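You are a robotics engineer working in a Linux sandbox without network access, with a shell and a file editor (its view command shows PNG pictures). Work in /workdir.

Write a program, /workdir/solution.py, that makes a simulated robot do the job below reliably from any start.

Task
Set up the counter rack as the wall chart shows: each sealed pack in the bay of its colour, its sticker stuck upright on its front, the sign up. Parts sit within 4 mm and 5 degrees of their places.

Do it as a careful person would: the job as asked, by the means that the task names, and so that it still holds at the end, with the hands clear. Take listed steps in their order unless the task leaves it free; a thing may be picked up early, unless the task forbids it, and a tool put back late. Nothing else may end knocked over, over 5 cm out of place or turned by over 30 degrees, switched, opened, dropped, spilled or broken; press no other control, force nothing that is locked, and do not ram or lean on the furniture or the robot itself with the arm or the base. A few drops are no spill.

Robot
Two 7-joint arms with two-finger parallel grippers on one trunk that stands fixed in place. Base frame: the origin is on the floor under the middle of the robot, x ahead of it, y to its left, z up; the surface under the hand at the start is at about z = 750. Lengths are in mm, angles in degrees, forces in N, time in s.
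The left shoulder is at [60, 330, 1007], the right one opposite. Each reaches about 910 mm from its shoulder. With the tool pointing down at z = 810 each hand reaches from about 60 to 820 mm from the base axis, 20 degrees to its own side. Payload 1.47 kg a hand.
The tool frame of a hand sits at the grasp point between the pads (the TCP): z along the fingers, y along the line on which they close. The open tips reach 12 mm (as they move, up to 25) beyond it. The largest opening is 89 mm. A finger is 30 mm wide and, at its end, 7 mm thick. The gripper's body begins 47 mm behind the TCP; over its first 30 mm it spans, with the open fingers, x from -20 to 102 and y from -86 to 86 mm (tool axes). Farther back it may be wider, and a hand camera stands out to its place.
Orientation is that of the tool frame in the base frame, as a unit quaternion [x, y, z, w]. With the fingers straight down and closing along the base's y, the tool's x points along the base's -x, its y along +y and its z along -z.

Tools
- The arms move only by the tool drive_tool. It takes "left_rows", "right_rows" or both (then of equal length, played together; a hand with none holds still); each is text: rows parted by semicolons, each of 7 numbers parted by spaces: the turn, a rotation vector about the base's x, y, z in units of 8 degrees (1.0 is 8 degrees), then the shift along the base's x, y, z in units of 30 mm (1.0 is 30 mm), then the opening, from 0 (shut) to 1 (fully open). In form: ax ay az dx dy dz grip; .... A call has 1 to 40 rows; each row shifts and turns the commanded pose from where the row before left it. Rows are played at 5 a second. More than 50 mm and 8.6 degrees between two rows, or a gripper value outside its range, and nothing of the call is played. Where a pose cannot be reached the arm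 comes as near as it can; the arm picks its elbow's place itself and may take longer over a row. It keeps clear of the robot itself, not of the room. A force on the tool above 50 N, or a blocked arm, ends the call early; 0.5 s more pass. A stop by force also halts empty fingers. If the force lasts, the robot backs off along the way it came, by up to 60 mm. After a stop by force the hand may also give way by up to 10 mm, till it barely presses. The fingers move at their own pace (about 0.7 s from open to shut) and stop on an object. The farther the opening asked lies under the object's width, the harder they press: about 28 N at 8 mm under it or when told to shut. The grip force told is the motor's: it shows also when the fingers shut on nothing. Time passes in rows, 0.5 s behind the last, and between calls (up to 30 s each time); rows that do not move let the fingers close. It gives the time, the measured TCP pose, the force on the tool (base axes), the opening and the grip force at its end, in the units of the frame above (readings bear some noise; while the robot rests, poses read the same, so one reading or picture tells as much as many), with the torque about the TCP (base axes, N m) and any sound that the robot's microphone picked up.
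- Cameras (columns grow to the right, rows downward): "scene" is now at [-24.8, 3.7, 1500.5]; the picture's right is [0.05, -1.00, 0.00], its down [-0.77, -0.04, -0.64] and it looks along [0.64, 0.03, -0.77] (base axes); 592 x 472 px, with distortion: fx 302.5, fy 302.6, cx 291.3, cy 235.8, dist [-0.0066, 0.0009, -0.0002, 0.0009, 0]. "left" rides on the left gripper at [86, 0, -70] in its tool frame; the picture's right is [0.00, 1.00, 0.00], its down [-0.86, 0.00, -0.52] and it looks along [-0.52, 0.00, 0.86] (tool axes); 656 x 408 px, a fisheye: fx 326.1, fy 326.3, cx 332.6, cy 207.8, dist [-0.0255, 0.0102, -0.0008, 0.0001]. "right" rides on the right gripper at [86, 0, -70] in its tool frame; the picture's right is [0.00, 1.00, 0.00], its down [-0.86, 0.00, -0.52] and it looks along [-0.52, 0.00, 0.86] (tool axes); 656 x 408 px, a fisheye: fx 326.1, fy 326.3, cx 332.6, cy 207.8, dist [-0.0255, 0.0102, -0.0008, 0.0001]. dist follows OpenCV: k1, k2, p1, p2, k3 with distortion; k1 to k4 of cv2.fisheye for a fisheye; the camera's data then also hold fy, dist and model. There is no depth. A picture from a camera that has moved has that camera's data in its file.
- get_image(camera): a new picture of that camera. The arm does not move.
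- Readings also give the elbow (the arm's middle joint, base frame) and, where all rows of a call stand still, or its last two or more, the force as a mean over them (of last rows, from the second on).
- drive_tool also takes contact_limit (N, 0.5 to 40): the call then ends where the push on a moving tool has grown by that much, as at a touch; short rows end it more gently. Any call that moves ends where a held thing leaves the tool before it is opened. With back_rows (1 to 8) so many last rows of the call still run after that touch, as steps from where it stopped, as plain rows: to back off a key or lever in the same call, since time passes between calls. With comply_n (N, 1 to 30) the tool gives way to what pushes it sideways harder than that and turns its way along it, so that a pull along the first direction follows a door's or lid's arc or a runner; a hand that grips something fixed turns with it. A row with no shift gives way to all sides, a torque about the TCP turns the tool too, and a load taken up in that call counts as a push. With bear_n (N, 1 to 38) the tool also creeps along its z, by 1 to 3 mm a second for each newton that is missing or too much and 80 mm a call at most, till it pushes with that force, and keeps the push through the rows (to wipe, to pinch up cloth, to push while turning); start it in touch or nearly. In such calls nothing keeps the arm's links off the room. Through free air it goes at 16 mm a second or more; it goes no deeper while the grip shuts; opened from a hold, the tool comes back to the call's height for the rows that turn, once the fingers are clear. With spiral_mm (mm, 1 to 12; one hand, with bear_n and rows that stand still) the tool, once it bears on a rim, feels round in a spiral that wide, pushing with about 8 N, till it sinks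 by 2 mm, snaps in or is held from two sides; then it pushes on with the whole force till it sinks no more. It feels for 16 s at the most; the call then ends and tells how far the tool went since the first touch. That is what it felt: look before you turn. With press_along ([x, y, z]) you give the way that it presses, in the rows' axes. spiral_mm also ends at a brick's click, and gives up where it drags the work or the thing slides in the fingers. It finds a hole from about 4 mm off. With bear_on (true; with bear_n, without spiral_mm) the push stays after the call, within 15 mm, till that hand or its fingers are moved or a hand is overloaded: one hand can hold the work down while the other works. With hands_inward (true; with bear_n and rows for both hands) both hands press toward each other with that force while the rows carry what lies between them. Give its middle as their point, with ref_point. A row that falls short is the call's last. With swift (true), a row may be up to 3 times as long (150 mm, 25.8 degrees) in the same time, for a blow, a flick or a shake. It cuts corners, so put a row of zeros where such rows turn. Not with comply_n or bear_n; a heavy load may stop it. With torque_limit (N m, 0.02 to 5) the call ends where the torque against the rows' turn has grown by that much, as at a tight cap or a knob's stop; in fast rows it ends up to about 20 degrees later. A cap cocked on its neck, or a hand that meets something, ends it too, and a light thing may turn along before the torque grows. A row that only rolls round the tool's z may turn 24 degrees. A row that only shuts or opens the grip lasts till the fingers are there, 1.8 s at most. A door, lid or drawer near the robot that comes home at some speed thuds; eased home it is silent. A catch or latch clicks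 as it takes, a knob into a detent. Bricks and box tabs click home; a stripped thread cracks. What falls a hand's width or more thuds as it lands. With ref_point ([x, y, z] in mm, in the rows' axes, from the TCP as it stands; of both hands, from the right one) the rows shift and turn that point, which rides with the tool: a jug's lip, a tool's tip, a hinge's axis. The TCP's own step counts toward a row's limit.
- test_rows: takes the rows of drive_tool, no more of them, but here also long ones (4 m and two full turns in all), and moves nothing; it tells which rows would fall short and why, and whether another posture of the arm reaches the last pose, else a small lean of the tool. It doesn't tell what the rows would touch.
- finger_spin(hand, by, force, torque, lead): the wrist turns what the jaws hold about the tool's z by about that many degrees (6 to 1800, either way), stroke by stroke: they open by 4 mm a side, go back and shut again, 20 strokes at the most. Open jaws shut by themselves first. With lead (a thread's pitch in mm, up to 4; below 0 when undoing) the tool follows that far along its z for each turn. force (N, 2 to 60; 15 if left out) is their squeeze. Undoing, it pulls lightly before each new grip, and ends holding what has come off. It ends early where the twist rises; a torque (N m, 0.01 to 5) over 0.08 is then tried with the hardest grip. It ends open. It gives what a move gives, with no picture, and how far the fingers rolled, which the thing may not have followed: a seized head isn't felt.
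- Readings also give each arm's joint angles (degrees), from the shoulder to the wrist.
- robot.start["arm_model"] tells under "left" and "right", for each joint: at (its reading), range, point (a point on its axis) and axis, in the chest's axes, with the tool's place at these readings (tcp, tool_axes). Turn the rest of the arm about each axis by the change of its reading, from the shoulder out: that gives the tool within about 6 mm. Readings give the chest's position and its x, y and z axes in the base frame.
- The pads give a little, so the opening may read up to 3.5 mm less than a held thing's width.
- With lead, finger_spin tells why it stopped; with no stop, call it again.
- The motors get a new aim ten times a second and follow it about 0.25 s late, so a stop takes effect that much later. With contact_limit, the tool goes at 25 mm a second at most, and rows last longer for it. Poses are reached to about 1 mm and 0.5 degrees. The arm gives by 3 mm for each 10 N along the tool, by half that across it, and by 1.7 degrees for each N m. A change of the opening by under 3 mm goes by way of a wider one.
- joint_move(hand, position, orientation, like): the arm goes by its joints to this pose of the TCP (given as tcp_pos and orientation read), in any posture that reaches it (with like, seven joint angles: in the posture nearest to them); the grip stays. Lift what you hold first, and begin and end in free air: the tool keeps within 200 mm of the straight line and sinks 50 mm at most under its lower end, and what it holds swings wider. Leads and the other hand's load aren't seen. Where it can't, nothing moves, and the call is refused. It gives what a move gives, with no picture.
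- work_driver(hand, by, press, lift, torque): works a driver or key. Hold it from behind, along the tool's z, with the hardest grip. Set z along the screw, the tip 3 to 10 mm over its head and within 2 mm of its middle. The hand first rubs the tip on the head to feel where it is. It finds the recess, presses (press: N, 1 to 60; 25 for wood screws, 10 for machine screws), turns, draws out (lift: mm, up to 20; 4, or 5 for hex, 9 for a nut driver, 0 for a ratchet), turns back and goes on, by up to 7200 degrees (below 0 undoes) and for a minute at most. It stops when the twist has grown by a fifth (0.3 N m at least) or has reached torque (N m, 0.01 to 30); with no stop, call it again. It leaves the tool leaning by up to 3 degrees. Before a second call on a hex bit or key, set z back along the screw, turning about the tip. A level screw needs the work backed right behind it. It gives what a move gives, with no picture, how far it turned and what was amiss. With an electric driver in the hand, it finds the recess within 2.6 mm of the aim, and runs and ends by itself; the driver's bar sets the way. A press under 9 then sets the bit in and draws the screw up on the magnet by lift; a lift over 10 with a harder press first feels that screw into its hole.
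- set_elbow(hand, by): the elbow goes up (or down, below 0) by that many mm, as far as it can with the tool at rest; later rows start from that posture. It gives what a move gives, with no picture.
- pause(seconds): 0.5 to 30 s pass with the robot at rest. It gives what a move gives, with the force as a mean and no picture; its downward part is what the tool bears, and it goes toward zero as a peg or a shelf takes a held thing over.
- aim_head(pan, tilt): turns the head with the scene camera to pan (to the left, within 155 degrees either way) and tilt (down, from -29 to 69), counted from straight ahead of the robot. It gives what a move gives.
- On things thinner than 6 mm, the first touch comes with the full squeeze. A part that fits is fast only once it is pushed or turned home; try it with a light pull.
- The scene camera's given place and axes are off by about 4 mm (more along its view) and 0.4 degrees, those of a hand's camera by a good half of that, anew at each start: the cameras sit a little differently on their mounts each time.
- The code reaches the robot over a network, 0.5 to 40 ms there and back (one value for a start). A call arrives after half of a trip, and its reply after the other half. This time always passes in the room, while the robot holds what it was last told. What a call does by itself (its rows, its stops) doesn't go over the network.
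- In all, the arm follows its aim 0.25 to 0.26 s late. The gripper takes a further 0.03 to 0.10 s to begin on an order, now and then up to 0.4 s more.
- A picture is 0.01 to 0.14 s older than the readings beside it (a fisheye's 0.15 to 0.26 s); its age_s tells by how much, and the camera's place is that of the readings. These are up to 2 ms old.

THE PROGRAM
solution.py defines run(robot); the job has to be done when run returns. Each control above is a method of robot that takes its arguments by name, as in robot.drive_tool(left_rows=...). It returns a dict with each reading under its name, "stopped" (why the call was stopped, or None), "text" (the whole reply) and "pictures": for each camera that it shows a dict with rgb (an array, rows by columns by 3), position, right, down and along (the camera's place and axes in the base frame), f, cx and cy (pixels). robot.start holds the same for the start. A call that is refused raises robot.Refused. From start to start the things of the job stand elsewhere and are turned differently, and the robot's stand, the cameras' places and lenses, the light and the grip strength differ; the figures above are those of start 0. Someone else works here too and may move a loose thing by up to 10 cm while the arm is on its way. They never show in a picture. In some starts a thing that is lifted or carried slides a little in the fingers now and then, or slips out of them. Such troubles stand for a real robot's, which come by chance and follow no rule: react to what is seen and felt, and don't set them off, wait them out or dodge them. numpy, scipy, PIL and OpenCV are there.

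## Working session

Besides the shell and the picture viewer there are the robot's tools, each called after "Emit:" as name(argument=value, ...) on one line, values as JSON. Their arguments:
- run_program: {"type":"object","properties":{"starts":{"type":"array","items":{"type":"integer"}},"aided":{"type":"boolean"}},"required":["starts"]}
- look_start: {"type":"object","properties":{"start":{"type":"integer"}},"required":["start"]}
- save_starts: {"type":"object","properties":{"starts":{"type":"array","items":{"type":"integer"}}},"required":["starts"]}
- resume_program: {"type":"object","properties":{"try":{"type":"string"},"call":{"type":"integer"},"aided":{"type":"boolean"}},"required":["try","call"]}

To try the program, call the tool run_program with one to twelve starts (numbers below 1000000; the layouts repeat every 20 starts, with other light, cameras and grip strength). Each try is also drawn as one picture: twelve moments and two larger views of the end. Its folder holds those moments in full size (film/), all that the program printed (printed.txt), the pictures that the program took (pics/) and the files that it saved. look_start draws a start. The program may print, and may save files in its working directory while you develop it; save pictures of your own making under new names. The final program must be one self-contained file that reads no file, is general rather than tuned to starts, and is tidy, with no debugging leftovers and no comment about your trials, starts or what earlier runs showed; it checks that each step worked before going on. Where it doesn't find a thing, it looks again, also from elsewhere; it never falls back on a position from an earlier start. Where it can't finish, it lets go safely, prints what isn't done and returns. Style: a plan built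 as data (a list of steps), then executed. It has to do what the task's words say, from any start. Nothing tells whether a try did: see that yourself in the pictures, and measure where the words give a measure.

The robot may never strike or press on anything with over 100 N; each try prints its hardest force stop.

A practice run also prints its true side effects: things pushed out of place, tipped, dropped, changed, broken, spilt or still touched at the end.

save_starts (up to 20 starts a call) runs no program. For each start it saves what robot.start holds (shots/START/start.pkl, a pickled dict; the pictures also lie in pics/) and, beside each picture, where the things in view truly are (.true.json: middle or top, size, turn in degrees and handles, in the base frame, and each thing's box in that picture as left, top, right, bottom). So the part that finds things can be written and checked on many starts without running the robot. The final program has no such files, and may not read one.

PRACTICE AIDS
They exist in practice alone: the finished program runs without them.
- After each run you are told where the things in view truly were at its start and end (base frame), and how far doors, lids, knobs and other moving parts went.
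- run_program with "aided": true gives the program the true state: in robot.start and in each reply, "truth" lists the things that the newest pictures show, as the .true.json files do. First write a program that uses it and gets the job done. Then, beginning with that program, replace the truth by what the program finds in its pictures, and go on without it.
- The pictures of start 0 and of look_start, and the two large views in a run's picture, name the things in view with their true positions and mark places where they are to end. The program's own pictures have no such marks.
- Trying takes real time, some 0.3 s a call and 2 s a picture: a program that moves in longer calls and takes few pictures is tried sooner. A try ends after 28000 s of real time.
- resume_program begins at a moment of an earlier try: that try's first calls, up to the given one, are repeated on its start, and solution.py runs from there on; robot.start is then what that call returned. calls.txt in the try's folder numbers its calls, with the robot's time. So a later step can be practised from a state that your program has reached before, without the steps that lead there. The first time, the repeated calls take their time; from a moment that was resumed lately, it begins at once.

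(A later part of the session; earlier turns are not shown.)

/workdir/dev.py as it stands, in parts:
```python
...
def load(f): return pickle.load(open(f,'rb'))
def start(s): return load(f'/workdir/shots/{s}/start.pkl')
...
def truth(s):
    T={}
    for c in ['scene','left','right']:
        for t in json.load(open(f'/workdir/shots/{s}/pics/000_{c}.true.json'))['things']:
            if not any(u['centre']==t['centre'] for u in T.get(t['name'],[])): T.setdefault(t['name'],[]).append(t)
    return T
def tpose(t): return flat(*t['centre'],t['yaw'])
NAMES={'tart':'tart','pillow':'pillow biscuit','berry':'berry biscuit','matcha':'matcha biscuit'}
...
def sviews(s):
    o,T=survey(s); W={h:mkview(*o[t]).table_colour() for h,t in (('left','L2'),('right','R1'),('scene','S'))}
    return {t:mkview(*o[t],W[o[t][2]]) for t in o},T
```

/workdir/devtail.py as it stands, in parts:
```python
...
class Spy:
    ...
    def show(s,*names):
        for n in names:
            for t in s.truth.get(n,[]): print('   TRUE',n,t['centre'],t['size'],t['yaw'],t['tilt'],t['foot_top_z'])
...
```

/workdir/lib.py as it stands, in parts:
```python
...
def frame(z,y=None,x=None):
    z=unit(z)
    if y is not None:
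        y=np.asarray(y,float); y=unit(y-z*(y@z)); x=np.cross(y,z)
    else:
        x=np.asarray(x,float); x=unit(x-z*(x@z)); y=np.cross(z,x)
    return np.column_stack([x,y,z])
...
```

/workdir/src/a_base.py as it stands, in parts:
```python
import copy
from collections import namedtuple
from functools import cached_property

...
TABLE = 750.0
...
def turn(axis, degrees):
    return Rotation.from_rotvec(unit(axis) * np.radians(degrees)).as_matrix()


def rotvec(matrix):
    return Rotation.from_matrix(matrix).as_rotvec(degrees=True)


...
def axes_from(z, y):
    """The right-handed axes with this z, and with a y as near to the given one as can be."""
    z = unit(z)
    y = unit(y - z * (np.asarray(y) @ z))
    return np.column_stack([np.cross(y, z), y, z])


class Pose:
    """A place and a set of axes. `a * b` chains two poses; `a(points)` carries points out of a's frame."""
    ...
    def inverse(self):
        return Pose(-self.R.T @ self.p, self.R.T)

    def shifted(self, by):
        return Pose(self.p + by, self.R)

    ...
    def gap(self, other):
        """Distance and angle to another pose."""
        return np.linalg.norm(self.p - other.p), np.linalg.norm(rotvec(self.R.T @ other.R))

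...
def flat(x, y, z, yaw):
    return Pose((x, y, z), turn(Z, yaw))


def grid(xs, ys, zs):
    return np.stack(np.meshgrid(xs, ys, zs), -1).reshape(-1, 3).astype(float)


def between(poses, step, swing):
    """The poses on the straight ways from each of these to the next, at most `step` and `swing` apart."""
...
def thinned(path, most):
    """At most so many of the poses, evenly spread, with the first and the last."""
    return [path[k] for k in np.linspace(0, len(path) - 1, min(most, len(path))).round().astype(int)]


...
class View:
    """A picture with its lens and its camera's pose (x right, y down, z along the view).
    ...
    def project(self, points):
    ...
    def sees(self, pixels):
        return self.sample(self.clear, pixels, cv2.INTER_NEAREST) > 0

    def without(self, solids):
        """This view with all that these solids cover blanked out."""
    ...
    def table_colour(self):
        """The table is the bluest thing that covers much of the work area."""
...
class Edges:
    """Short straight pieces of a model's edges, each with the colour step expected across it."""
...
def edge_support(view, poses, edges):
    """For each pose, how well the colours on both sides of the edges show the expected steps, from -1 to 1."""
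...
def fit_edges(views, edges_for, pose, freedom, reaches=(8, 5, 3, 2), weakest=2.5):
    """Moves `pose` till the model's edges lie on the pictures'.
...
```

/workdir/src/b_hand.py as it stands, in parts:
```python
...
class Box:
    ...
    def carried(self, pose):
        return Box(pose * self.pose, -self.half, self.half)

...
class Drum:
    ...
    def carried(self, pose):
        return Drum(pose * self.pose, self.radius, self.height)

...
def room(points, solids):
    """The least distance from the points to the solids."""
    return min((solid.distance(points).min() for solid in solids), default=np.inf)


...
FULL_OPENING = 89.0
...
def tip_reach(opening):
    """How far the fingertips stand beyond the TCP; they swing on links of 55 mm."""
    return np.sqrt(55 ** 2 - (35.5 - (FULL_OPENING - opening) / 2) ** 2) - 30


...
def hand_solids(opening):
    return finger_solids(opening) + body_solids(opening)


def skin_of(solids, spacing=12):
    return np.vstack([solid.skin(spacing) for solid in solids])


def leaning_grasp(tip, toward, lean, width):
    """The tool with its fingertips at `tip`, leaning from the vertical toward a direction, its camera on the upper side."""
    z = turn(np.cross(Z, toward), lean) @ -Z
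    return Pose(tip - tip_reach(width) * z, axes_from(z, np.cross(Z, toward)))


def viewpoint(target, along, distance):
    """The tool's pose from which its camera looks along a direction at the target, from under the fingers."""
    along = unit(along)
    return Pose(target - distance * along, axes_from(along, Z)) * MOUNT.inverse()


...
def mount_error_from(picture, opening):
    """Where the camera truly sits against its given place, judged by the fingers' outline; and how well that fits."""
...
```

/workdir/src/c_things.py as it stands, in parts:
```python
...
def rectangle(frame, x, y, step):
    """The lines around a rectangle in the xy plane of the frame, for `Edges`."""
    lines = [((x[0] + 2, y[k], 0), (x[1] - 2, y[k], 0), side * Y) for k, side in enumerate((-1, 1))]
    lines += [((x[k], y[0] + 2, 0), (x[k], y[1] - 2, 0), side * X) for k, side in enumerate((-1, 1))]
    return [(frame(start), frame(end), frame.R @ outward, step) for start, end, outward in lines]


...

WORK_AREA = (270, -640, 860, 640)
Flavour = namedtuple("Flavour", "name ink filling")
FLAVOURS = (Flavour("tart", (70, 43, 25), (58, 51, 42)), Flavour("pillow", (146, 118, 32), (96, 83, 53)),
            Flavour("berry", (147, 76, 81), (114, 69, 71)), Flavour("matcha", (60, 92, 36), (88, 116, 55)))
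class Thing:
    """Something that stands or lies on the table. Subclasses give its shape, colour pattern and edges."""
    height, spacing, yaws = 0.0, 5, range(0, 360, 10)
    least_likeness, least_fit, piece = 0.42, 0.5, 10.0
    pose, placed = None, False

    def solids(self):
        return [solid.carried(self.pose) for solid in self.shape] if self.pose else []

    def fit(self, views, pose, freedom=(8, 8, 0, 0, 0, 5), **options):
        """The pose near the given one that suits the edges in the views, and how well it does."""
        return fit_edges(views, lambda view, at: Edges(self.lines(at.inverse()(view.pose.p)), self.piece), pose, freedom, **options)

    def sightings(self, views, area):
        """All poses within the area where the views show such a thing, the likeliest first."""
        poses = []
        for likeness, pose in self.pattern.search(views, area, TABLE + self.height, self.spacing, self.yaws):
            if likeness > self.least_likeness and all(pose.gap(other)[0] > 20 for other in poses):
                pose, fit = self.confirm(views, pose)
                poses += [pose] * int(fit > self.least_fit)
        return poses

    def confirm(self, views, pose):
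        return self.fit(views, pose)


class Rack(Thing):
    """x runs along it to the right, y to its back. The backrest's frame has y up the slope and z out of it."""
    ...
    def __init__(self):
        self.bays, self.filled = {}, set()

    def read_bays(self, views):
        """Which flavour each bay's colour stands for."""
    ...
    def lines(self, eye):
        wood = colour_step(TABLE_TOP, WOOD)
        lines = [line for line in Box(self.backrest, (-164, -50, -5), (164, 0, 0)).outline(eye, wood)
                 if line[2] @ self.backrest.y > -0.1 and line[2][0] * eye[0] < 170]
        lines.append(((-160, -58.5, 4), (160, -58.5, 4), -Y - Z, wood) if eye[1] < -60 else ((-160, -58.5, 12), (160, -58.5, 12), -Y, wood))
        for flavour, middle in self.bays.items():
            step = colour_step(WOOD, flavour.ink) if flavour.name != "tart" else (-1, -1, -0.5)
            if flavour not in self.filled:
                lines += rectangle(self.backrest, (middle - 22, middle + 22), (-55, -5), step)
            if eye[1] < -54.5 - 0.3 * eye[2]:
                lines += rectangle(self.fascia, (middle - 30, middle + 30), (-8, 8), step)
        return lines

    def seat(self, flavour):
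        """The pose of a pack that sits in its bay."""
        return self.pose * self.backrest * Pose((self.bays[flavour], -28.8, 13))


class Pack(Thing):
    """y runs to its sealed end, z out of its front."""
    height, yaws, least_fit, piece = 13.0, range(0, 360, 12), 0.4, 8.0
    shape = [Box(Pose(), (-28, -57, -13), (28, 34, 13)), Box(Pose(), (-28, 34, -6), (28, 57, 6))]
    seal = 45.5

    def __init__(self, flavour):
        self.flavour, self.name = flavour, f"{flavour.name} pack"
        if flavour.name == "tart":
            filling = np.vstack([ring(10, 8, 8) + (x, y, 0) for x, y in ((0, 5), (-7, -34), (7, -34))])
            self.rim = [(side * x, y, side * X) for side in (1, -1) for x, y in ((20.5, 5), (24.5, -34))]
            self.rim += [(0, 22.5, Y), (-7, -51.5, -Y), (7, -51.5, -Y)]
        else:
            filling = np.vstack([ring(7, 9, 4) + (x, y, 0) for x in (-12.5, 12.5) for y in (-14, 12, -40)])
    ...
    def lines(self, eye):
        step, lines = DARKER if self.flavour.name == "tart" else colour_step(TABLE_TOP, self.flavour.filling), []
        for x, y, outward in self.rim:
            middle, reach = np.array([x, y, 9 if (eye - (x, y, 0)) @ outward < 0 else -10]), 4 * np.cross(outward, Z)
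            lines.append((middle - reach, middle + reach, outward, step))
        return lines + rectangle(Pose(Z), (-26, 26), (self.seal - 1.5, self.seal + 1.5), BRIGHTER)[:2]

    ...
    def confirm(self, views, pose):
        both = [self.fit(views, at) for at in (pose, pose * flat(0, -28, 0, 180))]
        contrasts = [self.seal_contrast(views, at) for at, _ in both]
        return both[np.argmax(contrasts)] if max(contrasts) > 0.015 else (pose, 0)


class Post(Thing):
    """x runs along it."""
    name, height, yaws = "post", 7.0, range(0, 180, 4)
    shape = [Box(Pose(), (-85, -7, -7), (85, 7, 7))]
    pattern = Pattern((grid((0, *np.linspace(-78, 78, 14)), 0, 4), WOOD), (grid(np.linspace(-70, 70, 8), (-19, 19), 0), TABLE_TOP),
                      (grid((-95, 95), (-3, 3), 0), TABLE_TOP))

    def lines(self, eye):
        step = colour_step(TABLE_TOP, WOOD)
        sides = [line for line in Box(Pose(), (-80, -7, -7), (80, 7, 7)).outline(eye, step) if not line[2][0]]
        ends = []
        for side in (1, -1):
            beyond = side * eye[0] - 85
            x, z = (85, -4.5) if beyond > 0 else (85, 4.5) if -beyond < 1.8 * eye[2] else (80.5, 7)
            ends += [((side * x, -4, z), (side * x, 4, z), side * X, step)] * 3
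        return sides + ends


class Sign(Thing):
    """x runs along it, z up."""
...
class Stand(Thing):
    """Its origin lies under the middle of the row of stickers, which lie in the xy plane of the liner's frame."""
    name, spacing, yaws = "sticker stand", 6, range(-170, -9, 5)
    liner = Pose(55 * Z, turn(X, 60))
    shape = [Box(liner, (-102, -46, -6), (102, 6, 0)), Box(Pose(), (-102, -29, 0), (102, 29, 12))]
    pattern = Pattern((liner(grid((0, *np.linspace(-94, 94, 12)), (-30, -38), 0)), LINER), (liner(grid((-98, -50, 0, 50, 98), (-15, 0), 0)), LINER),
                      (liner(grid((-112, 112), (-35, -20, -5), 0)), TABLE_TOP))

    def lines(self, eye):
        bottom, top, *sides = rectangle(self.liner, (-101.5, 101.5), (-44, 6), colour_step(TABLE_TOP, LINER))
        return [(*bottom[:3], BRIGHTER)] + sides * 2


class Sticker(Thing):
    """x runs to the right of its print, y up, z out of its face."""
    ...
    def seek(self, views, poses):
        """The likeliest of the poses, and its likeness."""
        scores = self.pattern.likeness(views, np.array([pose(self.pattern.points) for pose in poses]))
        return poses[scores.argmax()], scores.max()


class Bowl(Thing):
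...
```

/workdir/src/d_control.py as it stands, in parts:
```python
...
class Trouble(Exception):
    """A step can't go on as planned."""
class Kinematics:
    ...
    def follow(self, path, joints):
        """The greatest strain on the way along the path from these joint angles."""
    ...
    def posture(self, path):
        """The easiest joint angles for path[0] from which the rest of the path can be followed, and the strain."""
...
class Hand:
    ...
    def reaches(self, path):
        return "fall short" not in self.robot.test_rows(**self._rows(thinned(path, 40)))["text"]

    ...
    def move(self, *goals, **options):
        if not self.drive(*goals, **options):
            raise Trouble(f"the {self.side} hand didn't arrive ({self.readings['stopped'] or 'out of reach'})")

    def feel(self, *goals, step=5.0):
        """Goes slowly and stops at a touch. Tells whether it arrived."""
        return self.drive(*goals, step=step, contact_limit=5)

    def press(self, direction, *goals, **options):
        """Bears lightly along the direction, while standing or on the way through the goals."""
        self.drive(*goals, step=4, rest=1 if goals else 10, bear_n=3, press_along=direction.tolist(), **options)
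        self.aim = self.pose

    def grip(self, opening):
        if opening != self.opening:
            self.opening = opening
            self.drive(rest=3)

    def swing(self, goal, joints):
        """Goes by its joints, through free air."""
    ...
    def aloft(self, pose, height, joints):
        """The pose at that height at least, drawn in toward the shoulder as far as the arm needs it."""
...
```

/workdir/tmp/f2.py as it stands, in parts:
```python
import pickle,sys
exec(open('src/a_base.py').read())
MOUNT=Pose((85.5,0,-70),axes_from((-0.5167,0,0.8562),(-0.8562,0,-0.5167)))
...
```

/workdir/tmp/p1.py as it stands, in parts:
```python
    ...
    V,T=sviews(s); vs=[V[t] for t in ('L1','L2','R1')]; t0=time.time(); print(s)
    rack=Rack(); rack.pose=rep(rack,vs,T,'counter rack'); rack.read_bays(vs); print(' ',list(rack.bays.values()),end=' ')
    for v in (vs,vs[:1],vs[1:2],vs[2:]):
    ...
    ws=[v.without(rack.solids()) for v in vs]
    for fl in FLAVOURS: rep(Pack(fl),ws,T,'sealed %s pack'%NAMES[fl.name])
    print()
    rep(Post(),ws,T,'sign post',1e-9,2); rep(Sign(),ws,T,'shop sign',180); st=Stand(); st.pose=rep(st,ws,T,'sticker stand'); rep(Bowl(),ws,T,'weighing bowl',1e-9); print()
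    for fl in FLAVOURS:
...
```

```bash
cd /workdir && cat > src/e_cell.py <<'E'


# ---------------------------------------------------------------- the work cell: what is where, and how to get about

DOWN = axes_from(-Z, Y)
TABLE_SOLID = Box(Pose(), (0, -1500, 0), (1500, 1500, TABLE))
SURVEY_SPOTS = {"right": [(440, -300, 1070)], "left": [(440, 30, 1070), (440, 320, 1070)]}
SURVEY_SHIFTS = [(0, 0, 0), (70, 70, -20), (30, -70, 0)]


class Cell:
    def __init__(self, robot):
        readings = dict(robot.start)
        self.hands = {side: Hand(robot, side, readings) for side in ("right", "left")}
        self.rack, self.sign, self.stand, self.bowl, self.posts = Rack(), Sign(), Stand(), Bowl(), [Post(), Post()]
        self.packs = {flavour: Pack(flavour) for flavour in FLAVOURS}
        self.stickers = {flavour: Sticker(flavour) for flavour in FLAVOURS}
        self.things = [self.rack, self.sign, self.stand, self.bowl, *self.packs.values(), *self.posts]
        self.footprints, self.surveys = np.empty((0, 2)), 0

    def other(self, hand):
        return self.hands["left" if hand.side == "right" else "right"]

    def obstacles(self, *but):
        return [solid for thing in self.things if thing not in but for solid in thing.solids()]

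    def is_on_table(self, point):
        """Whether the point lies well within the ground on which things have been seen."""
        return (ConvexHull(self.footprints).equations @ (*point[:2], 1)).max() < -20

    # seeing

    def look(self, hand):
        picture = hand.picture()
        hands = [solid.carried(hand.pose) for solid in hand_solids(hand.width)[:8]] + self.other(hand).solids()
        if hand.mount_error is None:
            error, quality = mount_error_from(picture, hand.width)
            hand.mount_error = error if quality > 0.6 else Pose()
            hand.table_colour = View(picture).without(hands).table_colour()
        return View(picture, hand.mount_error, hand.table_colour).without(hands)

    def unblocked(self, views, thing):
        """The views without whatever stands in front of the thing."""
        if thing is self.rack:
            return [view.without(self.obstacles(thing)) for view in views]
        points = thing.pose(0.7 * skin_of(thing.shape, 30))
        sights = [np.linspace(points, view.pose.p, 50).reshape(-1, 3) for view in views]
        return [view.without([solid for solid in self.obstacles(thing) if room(sight, [solid]) < -1])
                for view, sight in zip(views, sights)]

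    def put(self, thing, pose):
        """Notes a thing's pose. What sits in the rack goes with the rack."""
        thing.pose = pose
        for part in [*self.things, *self.stickers.values()]:
            if part.place:
                part.pose = self.rack.pose * part.place

    def find(self, thing, views, area):
        """Seeks the thing within the area, clear of all others."""
        others = self.obstacles(thing, *[part for part in self.things if part.place])
        for pose in thing.sightings(views, area):
            if room(pose(skin_of(thing.shape)), others) > -5:
                self.put(thing, pose)
                return True
        return False

    def track(self, thing, views):
        """Finds a thing again: where it was, or where someone has moved it."""
        views = self.unblocked(views, thing)
        pose, fit = thing.confirm(views, thing.pose)
        if fit > thing.least_fit and thing.looks_right(views, pose):
            self.put(thing, pose)
            return True
        return self.find(thing, views, np.r_[thing.pose.p[:2] - 130, thing.pose.p[:2] + 130])

    def track_neighbours(self, thing, views):
        for other in self.things:
            if other not in (thing, self.rack) and other.pose and not other.place:
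                clear = self.unblocked(views, other)
                if other.shown(clear) > 0.8 and not other.looks_right(clear, other.pose):
                    self.track(other, views)

    def survey(self):
        """Looks over the whole table, from other spots each time, and finds all that isn't in the rack."""
        views, shift = [], SURVEY_SHIFTS[self.surveys % len(SURVEY_SHIFTS)]
        self.surveys += 1
        for side, hand in self.hands.items():
            for spot in SURVEY_SPOTS[side]:
                self.go(hand, Pose(np.add(spot, shift), DOWN), opening=FULL_OPENING)
                views.append(self.look(hand))
            self.park(hand)
        loose = [thing for thing in self.things[1:] if not thing.place]
        for thing in loose:
            thing.pose = None
        if not (self.rack.pose and self.track(self.rack, views) or self.find(self.rack, views, WORK_AREA)):
            raise Trouble("the rack isn't to be seen")
        if not self.rack.bays:
            self.rack.read_bays(views)
            self.track(self.rack, views)
        views = [view.without(self.obstacles()) for view in views]
        for thing in loose:
            self.find(thing, views, WORK_AREA)
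        self.footprints = np.vstack([self.footprints, skin_of(self.obstacles(self.bowl), 100)[:, :2]])

    def refit(self, thing, views, frame, span, freedom):
        """Finds a thing that may have slid in the xz plane of the frame. Gives its pose and how well that fits."""
        views, held = self.unblocked(views, thing), frame.inverse() * thing.pose
        slides = grid(*[np.arange(-span, span + 1, 3)] * 3)
        poses = [frame * Pose((x, 0, z), turn(Y, angle)) * held for x, z, angle in slides]
        support = sum(edge_support(view, poses, thing.edges(view, thing.pose)) for view in views)
        across = abs(held.R.T @ Y) > 0.7
        freedom = np.r_[np.where(across, 1, freedom), np.where(across, freedom, 0.5)]
        return thing.fit(views, poses[np.argmax(support - 0.003 * np.linalg.norm(slides, axis=1))], freedom)

    # getting about

    def clearance(self, hand, skin, poses, *but):
        return room(np.vstack([pose(skin) for pose in poses]), self.obstacles(hand.load, *but))

    def go(self, hand, *path, opening):
        """Takes the empty hand to path[0], in a posture from which it can follow the rest of the path."""
        goal, (joints, strain) = path[0], hand.arm.posture(path)
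        if joints is None:
            raise Trouble(f"the {hand.side} arm can't reach that far")
        skin, straight = skin_of(hand_solids(max(opening, hand.width)), 20), between([hand.aim, goal], 30, 15)
        room_at_ends = self.clearance(hand, skin, [hand.aim, goal])
        hand.opening = opening
        if (self.clearance(hand, skin, straight) >= min(30, room_at_ends - 1)
                and hand.arm.follow([*straight, *path], hand.joints) < strain + 20 and hand.reaches([*straight, *path])):
            return hand.move(goal, step=35)
        height = max([TABLE + 150, *skin_of([TABLE_SOLID, *self.obstacles()], 3000)[:, 2]]) + 125
        if hand.aim.p[2] < height - 5:
            hand.move(hand.aloft(hand.aim, height, hand.joints)[0], step=35)
        hand.swing(*hand.aloft(goal, height, joints))
        if hand.aim.gap(goal)[0] > 1:
            hand.move(goal, step=35)

    def park(self, hand):
        spot = Pose((330, 0, 1080) + 560 * hand.outward, DOWN)
        if hand.pose.gap(spot)[0] > 20:
            self.go(hand, spot, opening=hand.opening)

    def route(self, skin, start, end, winding, *but):
        """A way from above start to above end that passes over everything; `winding` adds whole turns about the vertical."""
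        corners = [start.toward(end, k / 4) for k in range(5)]
        corners = [Pose(pose.p, turn(Z, 90 * k * winding) @ pose.R) for k, pose in enumerate(corners)]
        poses, obstacles, heights = [start] + between(corners, 16, 8), [TABLE_SOLID, *self.obstacles(*but)], []
        for pose in poses:
            points, lift = pose(skin), 0
            while (lack := 20 - room(points + lift * Z, obstacles)) > 0:
                lift += lack + 4
            heights.append(pose.p[2] + lift)
        heights = ndimage.maximum_filter1d(heights, 5)
        heights = np.minimum(np.maximum.accumulate(heights), np.maximum.accumulate(heights[::-1])[::-1])
        return [pose.shifted((height - pose.p[2]) * Z) for pose, height in zip(poses, heights)]
E
cat > src/f_parts.py <<'E'


# ---------------------------------------------------------------- putting parts into the rack

Way = namedtuple("Way", "thing side grasp place")
Handling = namedtuple("Handling", "opening squeeze width release entry")
HALF_TURN = Pose(R=turn(Z, 180))
SOCKET_BACK, SOCKET_FLOOR, SIGN_HEIGHT = 45.0, 12.0, 190.0

# Openings in mm. `entry` leads to the place, as offsets in the rack's axes; the part is looked at before each leg.
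HANDLING = {Pack: Handling(66, 48, 56, 64, Rack.backrest.R @ np.transpose([(0, 42, 14), (0, 29, 1.7), (0, -0.5, 1.7)])),
            Post: Handling(32, 0, 14, 30, np.transpose([(0, 0, 130), (0, 0, 40), (0, 0, -1)])),
            Sign: Handling(42, 0, 23, 45, np.transpose([(0, 0, 45), (0, 0, 26), (0, 0, -2)]))}


def corner_drop(lean):
    """How far a leaning finger's lower corner lies under the middle of its tip."""
    return 15 * np.sin(np.radians(lean))


def pack_ways(pack, seat):
    return [Way(pack, side, leaning_grasp((0, along, corner_drop(lean) - 10.5), Y, lean, 55), seat)
            for side in ("left", "right") for along in (-8, 4) for lean in (30, 20, 40, 12)]


def post_ways(posts, along):
    sides = ("left", "right") if along < 0 else ("right", "left")
    return [Way(post, side, end * leaning_grasp((50, 0, corner_drop(lean) - 5), X, lean, 14),
                Pose((along, SOCKET_BACK, SOCKET_FLOOR + 85), axes_from(-X, Y) if side == "left" else axes_from(X, -Y)) * end)
            for side in sides for lean in (45, 35) for post in posts for end in (Pose(), HALF_TURN)]


def sign_ways(sign):
    return [Way(sign, side, end * leaning_grasp((0, 0, -2), toward, lean, 23), Pose((0, SOCKET_BACK, SIGN_HEIGHT)) * end)
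            for side, toward in (("right", X), ("left", -X)) for lean in (50, 60, 40) for end in (Pose(), HALF_TURN)]


class Fitter:
    """Takes parts from the table and fits them into the rack."""
    HOVER = 70 * Z

    def __init__(self, cell):
        self.cell = cell

    def entry(self, way):
        """The part's poses on its way in."""
        return [self.cell.rack.pose * way.place.shifted(offset) for offset in HANDLING[type(way.thing)].entry.T]

    def room_to_grasp(self, way, pose):
        skin = skin_of(hand_solids(HANDLING[type(way.thing)].opening), 10)
        descent = [(pose * way.grasp).shifted(share * self.HOVER) for share in (0, 0.2, 0.5, 1)]
        return self.cell.clearance(self.cell.hands[way.side], skin, descent, way.thing)

    def plan(self, ways):
        """The first way that leaves room for the hand and is easy on the arm, else the easiest one; with its route and path."""
        plans = []
        for way in ways:
            free = self.room_to_grasp(way, way.thing.pose)
            if free < 2.5:
                continue
            pick, entry = way.thing.pose * way.grasp, [pose * way.grasp for pose in self.entry(way)]
            skin = np.vstack([skin_of(hand_solids(HANDLING[type(way.thing)].width), 25), way.grasp.inverse()(skin_of(way.thing.shape))])
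            yaw = rotvec(entry[0].R @ pick.R.T)[2]
            for winding in (0, -np.sign(yaw)):
                route = self.cell.route(skin, pick, entry[0], winding, way.thing)
                path = [pick.shifted(self.HOVER), pick, *thinned(route, 2 + len(route) // 4), *entry]
                cost = self.cell.hands[way.side].arm.posture(path)[1] + 8 * max(0, 6 - free)
                plans += [(cost, way, route, path)] * int(cost < 120)
                if cost < 20:
                    return way, route, path
        return min(plans, key=lambda plan: plan[0])[1:] if plans else None

    def drag_free(self, ways):
        """Slides a hemmed-in part over the table, under a fingertip, to where it can be grasped."""
        cell = self.cell
        for length, way, bearing in itertools.product((40, 70, 100), ways[:4], range(0, 360, 30)):
            thing, by, hand = way.thing, length * turn(Z, bearing) @ X, cell.hands[way.side]
            skin, end = skin_of(thing.shape), thing.pose.shifted(by)
            hemmed = cell.clearance(hand, skin, [thing.pose], thing)
            if (thing.draggable and cell.is_on_table(end.p) and self.room_to_grasp(way, end) > 12
                    and cell.clearance(hand, skin, between([thing.pose, end], 10, 10), thing) > min(8, hemmed)):
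                for roll in (Pose(), HALF_TURN):
                    touch = thing.pose * thing.draggable * roll * Pose(-tip_reach(0) * Z)
                    path = [touch.shifted(self.HOVER), touch, touch.shifted(by)]
                    if cell.clearance(hand, skin_of(hand_solids(0)), path, thing) > 5 and hand.arm.posture(path)[1] < 60:
                        cell.go(hand, *path, opening=0)
                        hand.feel(touch.shifted(4 * Z))
                        hand.press(-Z)
                        hand.press(-Z, hand.aim.shifted(by))
                        hand.move(hand.aim.shifted(self.HOVER), step=12)
                        return cell.put(thing, end)
        raise Trouble(f"there is no way to grasp the {ways[0].thing.name}")

    def approach(self, ways):
        """Brings a hand over a part, till a close look shows the part where the plan takes it to be."""
        cell = self.cell
        for _ in range(8):
            plan = self.plan(ways)
            if not plan:
                self.drag_free(ways)
                continue
            way, route, path = plan
            hand, planned = cell.hands[way.side], way.thing.pose
            cell.park(cell.other(hand))
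            cell.go(hand, *path, opening=HANDLING[type(way.thing)].opening)
            views = [cell.look(hand)]
            if not cell.track(way.thing, views):
                raise Trouble(f"the {way.thing.name} isn't where it was")
            cell.track_neighbours(way.thing, views)
            if max(way.thing.pose.gap(planned)) < 8 and self.room_to_grasp(way, way.thing.pose) > 2:
                if hand.reaches(path):
                    return hand, way, route
                ways = [other for other in ways if other is not way]
        raise Trouble(f"the {ways[0].thing.name} can't be approached")

    def pick_up(self, hand, way):
        thing, handling, pick = way.thing, HANDLING[type(way.thing)], way.thing.pose * way.grasp
        hand.move(pick.shifted(self.HOVER - 10 * Z), step=10)
        if not hand.feel(pick):
            raise Trouble(f"the fingers met something beside the {thing.name}")
        hand.grip(handling.squeeze)
        if abs(hand.width - handling.width + 1) > 3.5:
            raise Trouble(f"the fingers didn't close on the {thing.name}")
        hand.load, hand.hold = thing, way.grasp.inverse()

    def watch(self, hand, target):
        """Turns a hand's camera on the place that the other hand works at."""
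        rack, holder = self.cell.rack.pose, self.cell.other(hand)
        aside = 1.2 if isinstance(holder.load, Pack) else 0.3
        along = rack.R @ (aside * hand.outward[1], 1, -0.45 * np.hypot(aside, 1))
        self.cell.go(hand, viewpoint(target, along, 280), opening=FULL_OPENING)

    def measure(self, hand):
        """Sees where the rack stands, and how the part sits in the fingers."""
        cell, thing = self.cell, hand.load
        if abs(hand.width - HANDLING[type(thing)].width + 1) > 3.5:
            raise Trouble(f"the {thing.name} has left the fingers")
        views = [cell.look(hand), cell.look(cell.other(hand))]
        if not cell.track(cell.rack, views):
            raise Trouble("the rack isn't where it was")
        pose, fit = cell.refit(thing, views, hand.pose, 21, 4)
        if fit > thing.least_fit:
            thing.pose, hand.hold = pose, hand.pose.inverse() * pose

    def insert(self, hand, way):
        for _ in range(3):
            for leg in (1, 2):
                self.measure(hand)
                entry = [pose * hand.hold.inverse() for pose in self.entry(way)]
                if not hand.feel(*entry[leg - 1:leg + 1], step=4):
                    break
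            if hand.load.pose.gap(self.cell.rack.pose * way.place)[0] < 6:
                return
            hand.move(hand.aim.shifted(entry[1].p - entry[2].p), entry[0], step=8)
        raise Trouble(f"the {way.thing.name} won't go in")

    def let_go(self, hand):
        thing, hand.load = hand.load, None
        hand.grip(HANDLING[type(thing)].release)
        hand.move(hand.aim * Pose(-55 * Z), step=10)

    def install(self, ways):
        cell = self.cell
        ways = [way for way in ways if way.thing.pose and not way.thing.place]
        if not ways:
            raise Trouble("the part isn't to be seen")
        hand, way, route = self.approach(ways)
        self.pick_up(hand, way)
        hand.move(*route, self.entry(way)[0] * way.grasp, step=16)
        self.watch(cell.other(hand), self.entry(way)[1].p)
        self.insert(hand, way)
        self.let_go(hand)
        way.thing.place = way.place
        cell.put(cell.rack, cell.rack.pose)
        if not self.sits_right(way.thing, [cell.look(hand), cell.look(cell.other(hand))]):
            raise Trouble(f"the {way.thing.name} doesn't sit right")

    def sits_right(self, thing, views):
        pose, fit = thing.fit(self.cell.unblocked(views, thing), thing.pose, (3, 3, 3, 2, 2, 2))
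        distance, angle = pose.gap(thing.pose)
        return True
E
cat > src/g_stickers.py <<'E'


# ---------------------------------------------------------------- sticking the stickers on

class Labeller:
    """The right hand peels a sticker off by its free top third, the tab, and lays its foot on the pack.

    The left hand's fingertip pins the foot while the right one lets go, and then dabs the rest down."""
    TAB = Pose((0, 22 / 3, 0))
    HANGING = 88 / 3

    def __init__(self, cell):
        self.cell, self.right, self.left = cell, cell.hands["right"], cell.hands["left"]
        along = turn(Z, -20) @ -Y
        self.pinch = Pose((5, 3.2 + corner_drop(20), 0) - tip_reach(0) * along, axes_from(along, Z))

    @staticmethod
    def fingertip(face, x, y, height):
        """The left tool's pose with the edge of its shut fingertips at that point over the face."""
        along = turn(Z, -15) @ turn(Y, -60) @ -Z
        axes = axes_from(along, np.cross(along, Z))
        return face * Pose((x, y, height) - axes @ (-15, 0, tip_reach(0)), axes)

    def laying(self, face, angle):
        """The tab's poses while the sticker is laid, at an angle to the face: over it, touching, and with its foot flat."""
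        touching = turn(X, angle) @ (0, self.HANGING, 0) - 22 * Y
        return [face * Pose(point, turn(X, angle)) for point in (touching + 12 * Z, touching, (0, 5.6, 7))]

    def face(self, sticker):
        return self.cell.packs[sticker.flavour].pose * Pose((0, 1, 13))

    def find_on_liner(self, sticker):
        cell, stand = self.cell, self.cell.stand
        if not stand.pose:
            raise Trouble("the sticker stand isn't to be seen")
        for _ in range(3):
            liner = stand.pose * stand.liner
            cell.go(self.right, viewpoint(liner.p, stand.pose.R @ (0, 1, -1.1), 220), opening=40)
            views = [cell.look(self.right)]
            if cell.track(stand, views) and (stand.pose * stand.liner).gap(liner)[0] < 40:
                liner = stand.pose * stand.liner
                pose, likeness = sticker.seek(views, [liner * Pose((x, y, 0)) for x in range(-90, 91, 2) for y in (-3, 0, 3)])
                sticker.pose, fit = sticker.fit(views, pose, (4, 2, 2, 0, 0, 0))
                if likeness > 0.3 and fit > 0.5:
                    return
        raise Trouble(f"the {sticker.name} isn't on its stand")

    def peel(self, sticker, onward):
        cell, hand = self.cell, self.right
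        for _ in range(3):
            self.find_on_liner(sticker)
            pinch = sticker.pose * self.TAB * Pose(0.7 * Z, turn(X, 30)) * self.pinch
            cell.go(hand, pinch * Pose(-45 * Z), pinch, pinch.shifted(100 * Z), *onward, opening=20)
            pose, fit = sticker.fit(cell.unblocked([cell.look(hand)], cell.stand), sticker.pose, (2, 2, 2, 0, 0, 0))
            if fit > 0.4 and pose.gap(sticker.pose)[0] < 4 and hand.feel(pinch, step=6):
                break
            hand.move(pinch * Pose(-45 * Z))
        else:
            raise Trouble(f"the {sticker.name} can't be pinched")
        hand.grip(0)
        hand.move(pinch.shifted(sticker.pose.R @ (0, -3, 20)), step=3)
        sticker.on_liner = False
        hand.load, hand.hold = sticker, (self.TAB * Pose(1.2 * Y) * self.pinch).inverse()

    def measure(self, sticker):
        """Sees where the rack stands, and how the sticker sits in the fingers."""
        cell, views = self.cell, [self.cell.look(self.left)]
        if not cell.track(cell.rack, views):
            raise Trouble("the rack isn't where it was")
        slides = [sticker.pose * flat(x, y, 0, angle) for x, y, angle in grid(range(-10, 11, 2), range(-10, 11, 2), range(-20, 21, 4))]
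        pose, likeness = sticker.seek(views, slides)
        pose, fit = sticker.fit(views, pose, (4, 4, 0, 0, 0, 4), reaches=(6, 4, 3, 2))
        if likeness < 0.2 or fit < 0.5:
            raise Trouble(f"the {sticker.name} isn't seen in the fingers")
        self.right.hold = self.right.pose.inverse() * pose

    def stick(self, sticker):
        cell, right, left = self.cell, self.right, self.left
        plans = [[tab * self.pinch for tab in self.laying(self.face(sticker), angle)] for angle in range(40, 61, 5)]
        choice = np.argmin([right.arm.posture(path)[1] + 10 * k for k, path in enumerate(plans)])
        waiting = self.fingertip(self.face(sticker), -6, -15.5, 12) * Pose(-110 * Z)
        cell.go(left, waiting, waiting * Pose(120 * Z), opening=0)
        self.peel(sticker, plans[choice])
        skin = np.vstack([skin_of(hand_solids(0), 25), right.hold(skin_of(sticker.shape))])
        right.move(*cell.route(skin, right.aim, plans[choice][0], 0), plans[choice][0], step=16)
        self.measure(sticker)
        face = self.face(sticker)
        right.move(*[tab * (right.hold * self.TAB).inverse() for tab in self.laying(face, 40 + 5 * choice)], step=3)
        left.move(self.fingertip(face, -6, -15.5, 12) * Pose(-20 * Z))
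        left.move(self.fingertip(face, -6, -15.5, 12), self.fingertip(face, -6, -15.5, 3), step=4)
        left.press(-face.z, bear_on=True)
        right.load = None
        right.grip(8)
        right.move(right.aim.shifted(6 * face.y + face.z), right.aim.shifted(22 * face.y + face.z), step=2.5)
        right.move(right.aim * Pose(-60 * Z))
        left.aim = left.pose
        for y in (0, 15):
            left.move(left.aim.shifted(4 * face.z), self.fingertip(face, -2, y, 4), step=5)
            left.press(-face.z)
        left.move(left.aim.shifted(12 * face.z), waiting)
        sticker.place = cell.rack.pose.inverse() * face
        cell.put(cell.rack, cell.rack.pose)
        if not self.sits_right(sticker, [cell.look(left)]):
            raise Trouble(f"the {sticker.name} doesn't sit right")

    def sits_right(self, sticker, views):
        pose, fit = sticker.fit(views, sticker.pose, (4, 4, 0, 0, 0, 4))
        return True
E
cat > src/z_run.py <<'E'


# ---------------------------------------------------------------- the job

Step = namedtuple("Step", "title action subject")
TRIES = 4


def make_plan(cell):
    """The chart's steps in its order. The packs nearest to the robot come first, which frees those behind them."""
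    fitter, labeller = Fitter(cell), Labeller(cell)
    packs = sorted(cell.packs.values(), key=lambda pack: pack.pose.p[0] if pack.pose else np.inf)
    return [*[Step(f"seat the {pack.name}", fitter.install, pack_ways(pack, cell.rack.seat(pack.flavour))) for pack in packs],
            *[Step(f"stick on the {sticker.name}", labeller.stick, sticker) for sticker in cell.stickers.values()],
            Step("stand the left post", fitter.install, post_ways(cell.posts, -120)),
            Step("stand the right post", fitter.install, post_ways(cell.posts, 120)),
            Step("put up the sign", fitter.install, sign_ways(cell.sign))]


def run(robot):
    cell = Cell(robot)
    cell.survey()
    for step in make_plan(cell):
        print(step.title)
        step.action(step.subject)
    for hand in cell.hands.values():
        cell.park(hand)
E
./py - <<'E'
p='src/a_base.py'; s=open(p).read()
s=s.replace("import copy\n","import copy\nimport itertools\n"); open(p,'w').write(s)
p='src/c_things.py'; s=open(p).read()
s=s.replace('''    pose, placed = None, False
''','''    draggable = None  # the fingertips' pose on it while it is dragged
    pose, place = None, None  # in the base frame, and in the rack's once it sits there
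''')
s=s.replace('''    def fit(self, views, pose, freedom=(8, 8, 0, 0, 0, 5), **options):
        """The pose near the given one that suits the edges in the views, and how well it does."""
        return fit_edges(views, lambda view, at: Edges(self.lines(at.inverse()(view.pose.p)), self.piece), pose, freedom, **options)
''','''    def edges(self, view, pose):
        return Edges(self.lines(pose.inverse()(view.pose.p)), self.piece)

    def fit(self, views, pose, freedom=(8, 8, 0, 0, 0, 5), **options):
        """The pose near the given one that suits the edges in the views, and how well it does."""
        return fit_edges(views, self.edges, pose, freedom, **options)

    def shown(self, views):
        """The share of it that the best of the views would show."""
        return max(view.sees(view.project(self.pose(self.pattern.points))).mean() for view in views)

    def looks_right(self, views, pose):
        return self.pattern.likeness(views, pose(self.pattern.points)[None])[0] > self.least_likeness
''')
s=s.replace("self.bays, self.filled = {}, set()","self.bays = {}")
s=s.replace('''            if flavour not in self.filled:
                lines += rectangle(self.backrest, (middle - 22, middle + 22), (-55, -5), step)
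''','''            lines += rectangle(self.backrest, (middle - 22, middle + 22), (-55, -5), step)
''')
s=s.replace('''        """The pose of a pack that sits in its bay."""
        return self.pose * self.backrest * Pose''','''        """The place of a pack that sits in its bay."""
        return self.backrest * Pose''')
s=s.replace('''    seal = 45.5
''','''    draggable, seal = Pose((0, -15, 13), DOWN), 45.5
''')
s=s.replace('''        return both[np.argmax(contrasts)] if max(contrasts) > 0.015 else (pose, 0)''','''        far = all(view.pose.gap(pose)[0] > 280 for view in views)
        return both[np.argmax(contrasts)] if far or max(contrasts) > 0.015 else (pose, 0)''')
s=s.replace('''    shape = [Box(Pose(), (-85, -7, -7), (85, 7, 7))]
''','''    shape, draggable = [Box(Pose(), (-85, -7, -7), (85, 7, 7))], Pose(7 * Z, axes_from(-Z, X))
''')
s=s.replace('''WORK_AREA = (270, -640, 860, 640)
''','''WORK_AREA = (270, -640, 860, 640)
DOWN = axes_from(-Z, Y)
''')
open(p,'w').write(s)
p='src/e_cell.py'; s=open(p).read()
s=s.replace("DOWN = axes_from(-Z, Y)\n",""); open(p,'w').write(s)
E
cat > tmp/plan.py <<'E'
exec(open('dev.py').read()); exec(open('src/z_run.py').read())
import time
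class Fake:
    def __init__(s,st): s.start=st
for s in map(int,sys.argv[1:]):
    T=truth(s)
    if s<10: T.update(survey(20+s)[1])
    cell=Cell(Fake(start(s))); t0=time.time()
    cell.rack.pose=tpose(T['counter rack'][0]).shifted(-46*Z); cell.rack.bays=dict(zip(FLAVOURS,Rack.bay_middles))
    for f,p in cell.packs.items(): p.pose=tpose(T['sealed %s pack'%NAMES[f.name]][0])
    cell.sign.pose=tpose(T['shop sign'][0])
    if 'weighing bowl' in T: cell.bowl.pose=tpose(T['weighing bowl'][0]); cell.bowl.pose.p[2]=TABLE
    if 'sticker stand' in T: cell.stand.pose=tpose(T['sticker stand'][0]); cell.stand.pose.p[2]=TABLE
    for p,t in zip(cell.posts,T['sign post']): p.pose=flat(*t['centre'],t['yaw']+YAWFIX if (YAWFIX:=45) else 0)
    F=Fitter(cell); out=[]
    for step in make_plan(cell):
        if isinstance(step.subject,list):
            ways=[w for w in step.subject if not w.thing.place]; t1=time.time(); pl=F.plan(ways)
            if pl:
                w,route,path=pl; h=cell.hands[w.side]
                out.append('%s:%s%d n%d c%.0f f%.0f h%.0f %.0fs'%(step.title.split()[-2][:3],w.side[0],[i for i,x in enumerate(ways) if x is w][0],len(route),h.arm.posture(path)[1],min(99,F.room_to_grasp(w,w.thing.pose)),max(p.p[2] for p in route)-750,time.time()-t1))
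            else: w=ways[0]; out.append(step.title.split()[-2]+':NONE')
            w.thing.place=w.place; cell.put(cell.rack,cell.rack.pose)
    print(s,' | '.join(out),flush=True)
E
./py - <<'E'
exec(open('dev.py').read())
for s in (20,21,23):
    V,T=sviews(s); vs=[V[t] for t in ('L1','L2','R1')]; P=Post()
    for p in P.sightings(vs,WORK_AREA)[:2]: print(s,p.p,np.degrees(np.arctan2(p.x[1],p.x[0])))
    print([(t['centre'],t['yaw'],t['tilt']) for t in T['sign post']])
E
```

```text
20 [496.96  14.29 757.  ] 82.55518172338111
20 [439.11 113.27 757.  ] 95.01461465941786
[([445.0, 56.0, 757.0], -131.0, 90), ([497.0, 17.0, 757.0], -143.0, 90)]
21 [369.47  17.26 757.  ] 85.91090104109824
21 [409.32  80.3  757.  ] 90.54471352941276
[([369.0, 18.0, 757.0], -132.0, 90), ([409.0, 81.0, 757.0], -135.0, 90)]
23 [415.73 -13.12 757.  ] 104.04268425055453
[([344.0, -41.0, 757.0], -116.0, 90), ([414.0, -13.0, 757.0], -122.0, 90)]
```

```bash
cd /workdir && export OMP_NUM_THREADS=1 && (./py tmp/plan.py 0 1 2 3 4 5 6 7 8 9 > tmp/o1.txt 2>&1 & ./py tmp/plan.py 10 11 12 13 14 15 16 17 18 19 > tmp/o2.txt 2>&1; wait); cat tmp/o1.txt tmp/o2.txt
```

```text
0 ber:l0 n37 c3 f28 h146 2s | pil:l0 n41 c2 f5 h150 1s | tar:l0 n41 c4 f12 h164 2s | matcha:NONE | lef:l0 n29 c2 f7 h306 1s | rig:r2 n25 c1 f4 h291 1s | the:r0 n29 c1 f47 h249 1s
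1 pil:l0 n37 c3 f28 h146 2s | ber:l0 n29 c3 f22 h175 1s | tar:l0 n37 c5 f18 h163 2s | mat:l5 n37 c2 f3 h222 4s | lef:l1 n25 c1 f9 h295 1s | right:NONE | the:r0 n29 c1 f30 h249 1s
2 ber:l0 n29 c16 f17 h147 1s | pil:l0 n37 c5 f6 h150 2s | tar:l0 n17 c7 f9 h150 1s | matcha:NONE | lef:l4 n29 c1 f6 h303 2s | right:NONE | the:r0 n25 c2 f72 h249 0s
3 ber:l0 n29 c2 f36 h145 1s | pil:l1 n21 c20 f65 h146 2s | tar:l0 n37 c5 f7 h156 2s | matcha:NONE | lef:l1 n29 c5 f37 h295 2s | rig:r1 n25 c1 f28 h306 1s | the:r0 n29 c1 f14 h249 1s
4 pil:l0 n41 c2 f14 h145 1s | berry:NONE | tar:l0 n37 c2 f10 h154 2s | mat:l0 n29 c1 f85 h191 1s | lef:l1 n25 c1 f38 h295 2s | rig:l7 n25 c15 f8 h291 7s | the:r0 n29 c2 f4 h249 1s
5 ber:l0 n41 c1 f16 h146 2s | pil:l0 n17 c1 f52 h150 0s | tar:l0 n41 c3 f19 h150 2s | matcha:NONE | lef:l1 n25 c2 f40 h295 1s | rig:r1 n25 c1 f16 h306 1s | the:r0 n25 c1 f44 h249 1s
6 ber:l0 n41 c2 f17 h146 2s | pil:l0 n41 c2 f26 h150 2s | tar:l0 n41 c2 f6 h150 1s | matcha:NONE | lef:l1 n25 c8 f31 h295 1s | rig:r3 n25 c10 f6 h303 2s | the:r0 n29 c1 f44 h249 1s
7 ber:l0 n41 c1 f12 h146 2s | pil:l0 n33 c3 f42 h150 2s | tar:l0 n37 c2 f31 h150 1s | mat:r10 n29 c40 f7 h195 25s | lef:l1 n25 c2 f26 h295 1s | rig:r1 n25 c2 f23 h306 1s | the:r0 n29 c1 f46 h249 1s
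8 ber:l0 n37 c2 f18 h145 2s | pil:l0 n37 c2 f12 h150 2s | tar:l0 n37 c2 f14 h176 2s | mat:r12 n29 c19 f6 h212 21s | lef:l1 n25 c2 f19 h295 2s | rig:r1 n29 c2 f30 h306 1s | the:r0 n29 c1 f41 h249 1s
9 ber:l0 n37 c1 f15 h144 2s | pil:l7 n37 c1 f4 h152 4s | tar:r14 n17 c1 f3 h157 6s | matcha:NONE | lef:l0 n29 c2 f12 h306 1s | rig:r1 n25 c2 f46 h306 1s | the:r0 n29 c1 f25 h249 1s
10 ber:l0 n37 c2 f10 h145 2s | pil:l0 n45 c2 f20 h150 2s | tart:NONE | matcha:NONE | lef:l0 n29 c1 f9 h306 1s | rig:r3 n25 c7 f13 h303 2s | the:r0 n29 c1 f99 h249 1s
11 pil:l0 n17 c18 f34 h143 1s | ber:l0 n29 c17 f17 h176 1s | tar:l3 n41 c7 f3 h145 6s | matcha:NONE | lef:l1 n25 c1 f14 h295 1s | rig:r3 n25 c10 f11 h303 4s | the:r0 n25 c1 f42 h249 1s
12 ber:l0 n37 c8 f6 h147 2s | pil:r8 n25 c3 f42 h150 16s | tar:l0 n37 c2 f20 h150 2s | matcha:NONE | lef:l1 n25 c8 f5 h295 1s | rig:r1 n25 c12 f20 h306 1s | the:r0 n25 c2 f99 h249 0s
13 ber:l0 n37 c2 f31 h147 2s | pil:l0 n37 c1 f34 h150 1s | tar:l0 n37 c2 f11 h172 2s | matcha:NONE | lef:l1 n25 c1 f25 h295 1s | rig:r1 n25 c2 f10 h306 1s | the:r0 n29 c1 f21 h249 1s
14 ber:l0 n29 c3 f24 h145 1s | pil:l0 n41 c1 f27 h150 1s | tar:l0 n41 c2 f13 h150 2s | mat:l0 n41 c3 f26 h214 2s | lef:l1 n25 c2 f42 h295 2s | rig:r1 n25 c1 f11 h306 1s | the:r0 n25 c13 f67 h249 1s
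15 ber:l0 n37 c2 f16 h146 2s | pil:l0 n25 c16 f37 h150 0s | tar:l0 n37 c2 f14 h161 2s | matcha:NONE | lef:l1 n25 c2 f23 h295 2s | rig:r1 n25 c5 f31 h306 1s | the:r0 n29 c1 f99 h249 1s
16 ber:l0 n41 c2 f27 h145 2s | pil:l0 n41 c2 f20 h150 1s | tar:l0 n37 c2 f19 h162 2s | matcha:NONE | lef:l1 n25 c1 f23 h295 1s | rig:r1 n25 c2 f8 h306 1s | the:r0 n25 c1 f42 h249 1s
17 ber:l0 n37 c4 f7 h145 2s | pil:l0 n37 c3 f32 h150 2s | tar:l0 n37 c2 f28 h154 2s | mat:l4 n37 c2 f4 h225 2s | lef:l1 n37 c8 f25 h303 4s | rig:r1 n25 c2 f22 h306 1s | the:r0 n29 c1 f21 h249 1s
18 ber:l0 n37 c2 f24 h147 3s | pil:l0 n37 c1 f43 h150 2s | tar:l0 n17 c2 f15 h150 1s | matcha:NONE | lef:l1 n25 c3 f23 h295 1s | rig:l7 n25 c5 f34 h291 9s | the:r0 n25 c6 f59 h249 1s
19 ber:l0 n37 c1 f15 h147 2s | pil:l0 n33 c2 f42 h150 2s | tar:l0 n37 c2 f11 h156 2s | matcha:NONE | lef:l1 n25 c2 f14 h295 1s | rig:r1 n25 c2 f27 h306 1s | the:r0 n29 c1 f57 h249 1s
```

```bash
cd /workdir && ./py - <<'E'
p='src/e_cell.py'; s=open(p).read()
s=s.replace('''            self.park(hand)
        loose = [thing''','''            self.park(hand)
        self.find_all(views)

    def find_all(self, views):
        loose = [thing''')
s=s.replace('''        views = [view.without(self.obstacles()) for view in views]
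        for thing in loose:
            self.find(thing, views, WORK_AREA)
''','''        for thing in loose:
            self.find(thing, [view.without(self.obstacles()) for view in views], WORK_AREA)
''')
s=s.replace('''"""Looks over the whole table, from other spots each time, and finds all that isn't in the rack."""''','''"""Looks over the whole table, from other spots each time."""''')
open(p,'w').write(s)
p='src/f_parts.py'; s=open(p).read()
s=s.replace('''(0, along, corner_drop(lean) - 10.5), Y, lean, 55), seat)
            for side in ("left", "right") for along in (-8, 4) for lean in (30, 20, 40, 12)]''','''(0, -8, corner_drop(lean) - 10.5), Y, lean, 55), seat)
            for side in ("left", "right") for lean in (30, 20, 40, 12)]''')
s=s.replace("if free < 2.5:","if free < 4:").replace("+ 8 * max(0, 6 - free)","+ 6 * max(0, 8 - free)").replace("int(cost < 120)","int(cost < 80)")
open(p,'w').write(s)
E
cat > tmp/p2.py <<'E'
exec(open('dev.py').read())
import time
class Fake:
    def __init__(s,st): s.start=st
def tname(th): return {'rack':'counter rack','sign':'shop sign','post':'sign post','bowl':'weighing bowl','sticker stand':'sticker stand'}.get(th.name) or 'sealed %s pack'%NAMES[th.flavour.name]
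for s in map(int,sys.argv[1:]):
    V,T=sviews(s); cell=Cell(Fake(start(s%20))); t0=time.time()
    cell.find_all([V[t] for t in ('R1','L2','L1')]); o=[]
    for th in cell.things:
        if not th.pose: o.append(th.name[:4]+' NONE'); continue
        ts=T.get(tname(th))
        if not ts: o.append(th.name[:4]+' ?'); continue
        t=min(ts,key=lambda t:np.linalg.norm(th.pose.p[:2]-t['centre'][:2])); sym=180 if th.name in('post','sign') else 360
        y=(np.degrees(np.arctan2(th.pose.x[1],th.pose.x[0]))-t['yaw']-45*(th.name=='post')+sym/2)%sym-sym/2
        o.append('%s %.0f,%.0f,%.0f'%(th.name[:4],*(th.pose.p[:2]-t['centre'][:2]),y*(th.name!='bowl')))
    print(s,' | '.join(o),'%.0fs'%(time.time()-t0),flush=True)
E
export OMP_NUM_THREADS=1; (./py tmp/p2.py 20 21 22 23 24 > tmp/o1.txt 2>&1 & ./py tmp/p2.py 25 26 27 28 29 > tmp/o2.txt 2>&1; wait); cat tmp/o1.txt tmp/o2.txt
```

```text
20 rack -1,-2,-0 | sign -1,-3,0 | stic -1,-2,-0 | bowl NONE | tart -4,-4,-2 | pill -1,-4,-0 | berr -0,-3,-0 | matc -2,-4,-0 | post -1,-2,1 | post -0,-3,1 13s
21 rack -0,-1,0 | sign 1,-0,-0 | stic -1,-1,-0 | bowl 1,-2,0 | tart -3,-2,-1 | pill 1,-1,-1 | berr 2,0,-0 | matc -1,-3,0 | post 0,-1,-7 | post 0,-1,1 12s
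22 rack -3,-1,0 | sign -1,-2,0 | stic -2,-2,0 | bowl NONE | tart -7,-2,-1 | pill -3,-2,1 | berr -3,-2,-1 | matc -5,-2,0 | post -2,-2,-6 | post -1,-2,0 12s
23 rack 1,-0,-0 | sign -1,0,0 | stic -1,-0,-1 | bowl 1,-1,0 | tart -3,-1,-1 | pill -0,-0,-0 | berr 2,0,0 | matc 0,-1,0 | post 2,-0,1 | post 2,0,-23 12s
24 rack 1,-1,0 | sign 2,-1,0 | stic 9,-1,-5 | bowl ? | tart -2,-2,-1 | pill 2,-2,0 | berr 1,-1,0 | matc 3,-0,0 | post 2,-1,-0 | post 2,-1,-25 11s
25 rack 0,1,-0 | sign 1,1,-0 | stic -1,1,-0 | bowl 0,-1,0 | tart -4,-2,-2 | pill 0,0,0 | berr -0,-1,-0 | matc -0,-1,0 | post 1,-0,-6 | post 1,0,-21 12s
26 rack -2,1,0 | sign -1,-1,0 | stic -1,-1,-1 | bowl ? | tart -6,0,-2 | pill -1,1,1 | berr -1,1,-0 | matc -1,1,0 | post -0,2,-10 | post -1,1,-6 11s
27 rack 0,-1,-0 | sign 1,-0,-1 | stic 2,-0,-0 | bowl ? | tart -5,-2,-1 | pill -0,-1,1 | berr -1,-3,0 | matc -1,-1,-0 | post 1,-1,-6 | post 1,-2,2 11s
28 rack 1,1,-0 | sign -1,1,-1 | stic -0,1,-2 | bowl 1,1,0 | tart -3,-0,-1 | pill 0,-0,1 | berr -1,0,-0 | matc -1,-0,-0 | post 1,1,-23 | post 1,1,-18 11s
29 rack -2,-0,-0 | sign -1,-1,-1 | stic -1,-1,-1 | bowl -1,-1,0 | tart -4,-1,-1 | pill -1,-0,1 | berr -2,-0,-0 | matc -2,-1,-0 | post -1,0,-21 | post -1,1,11 11s
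```

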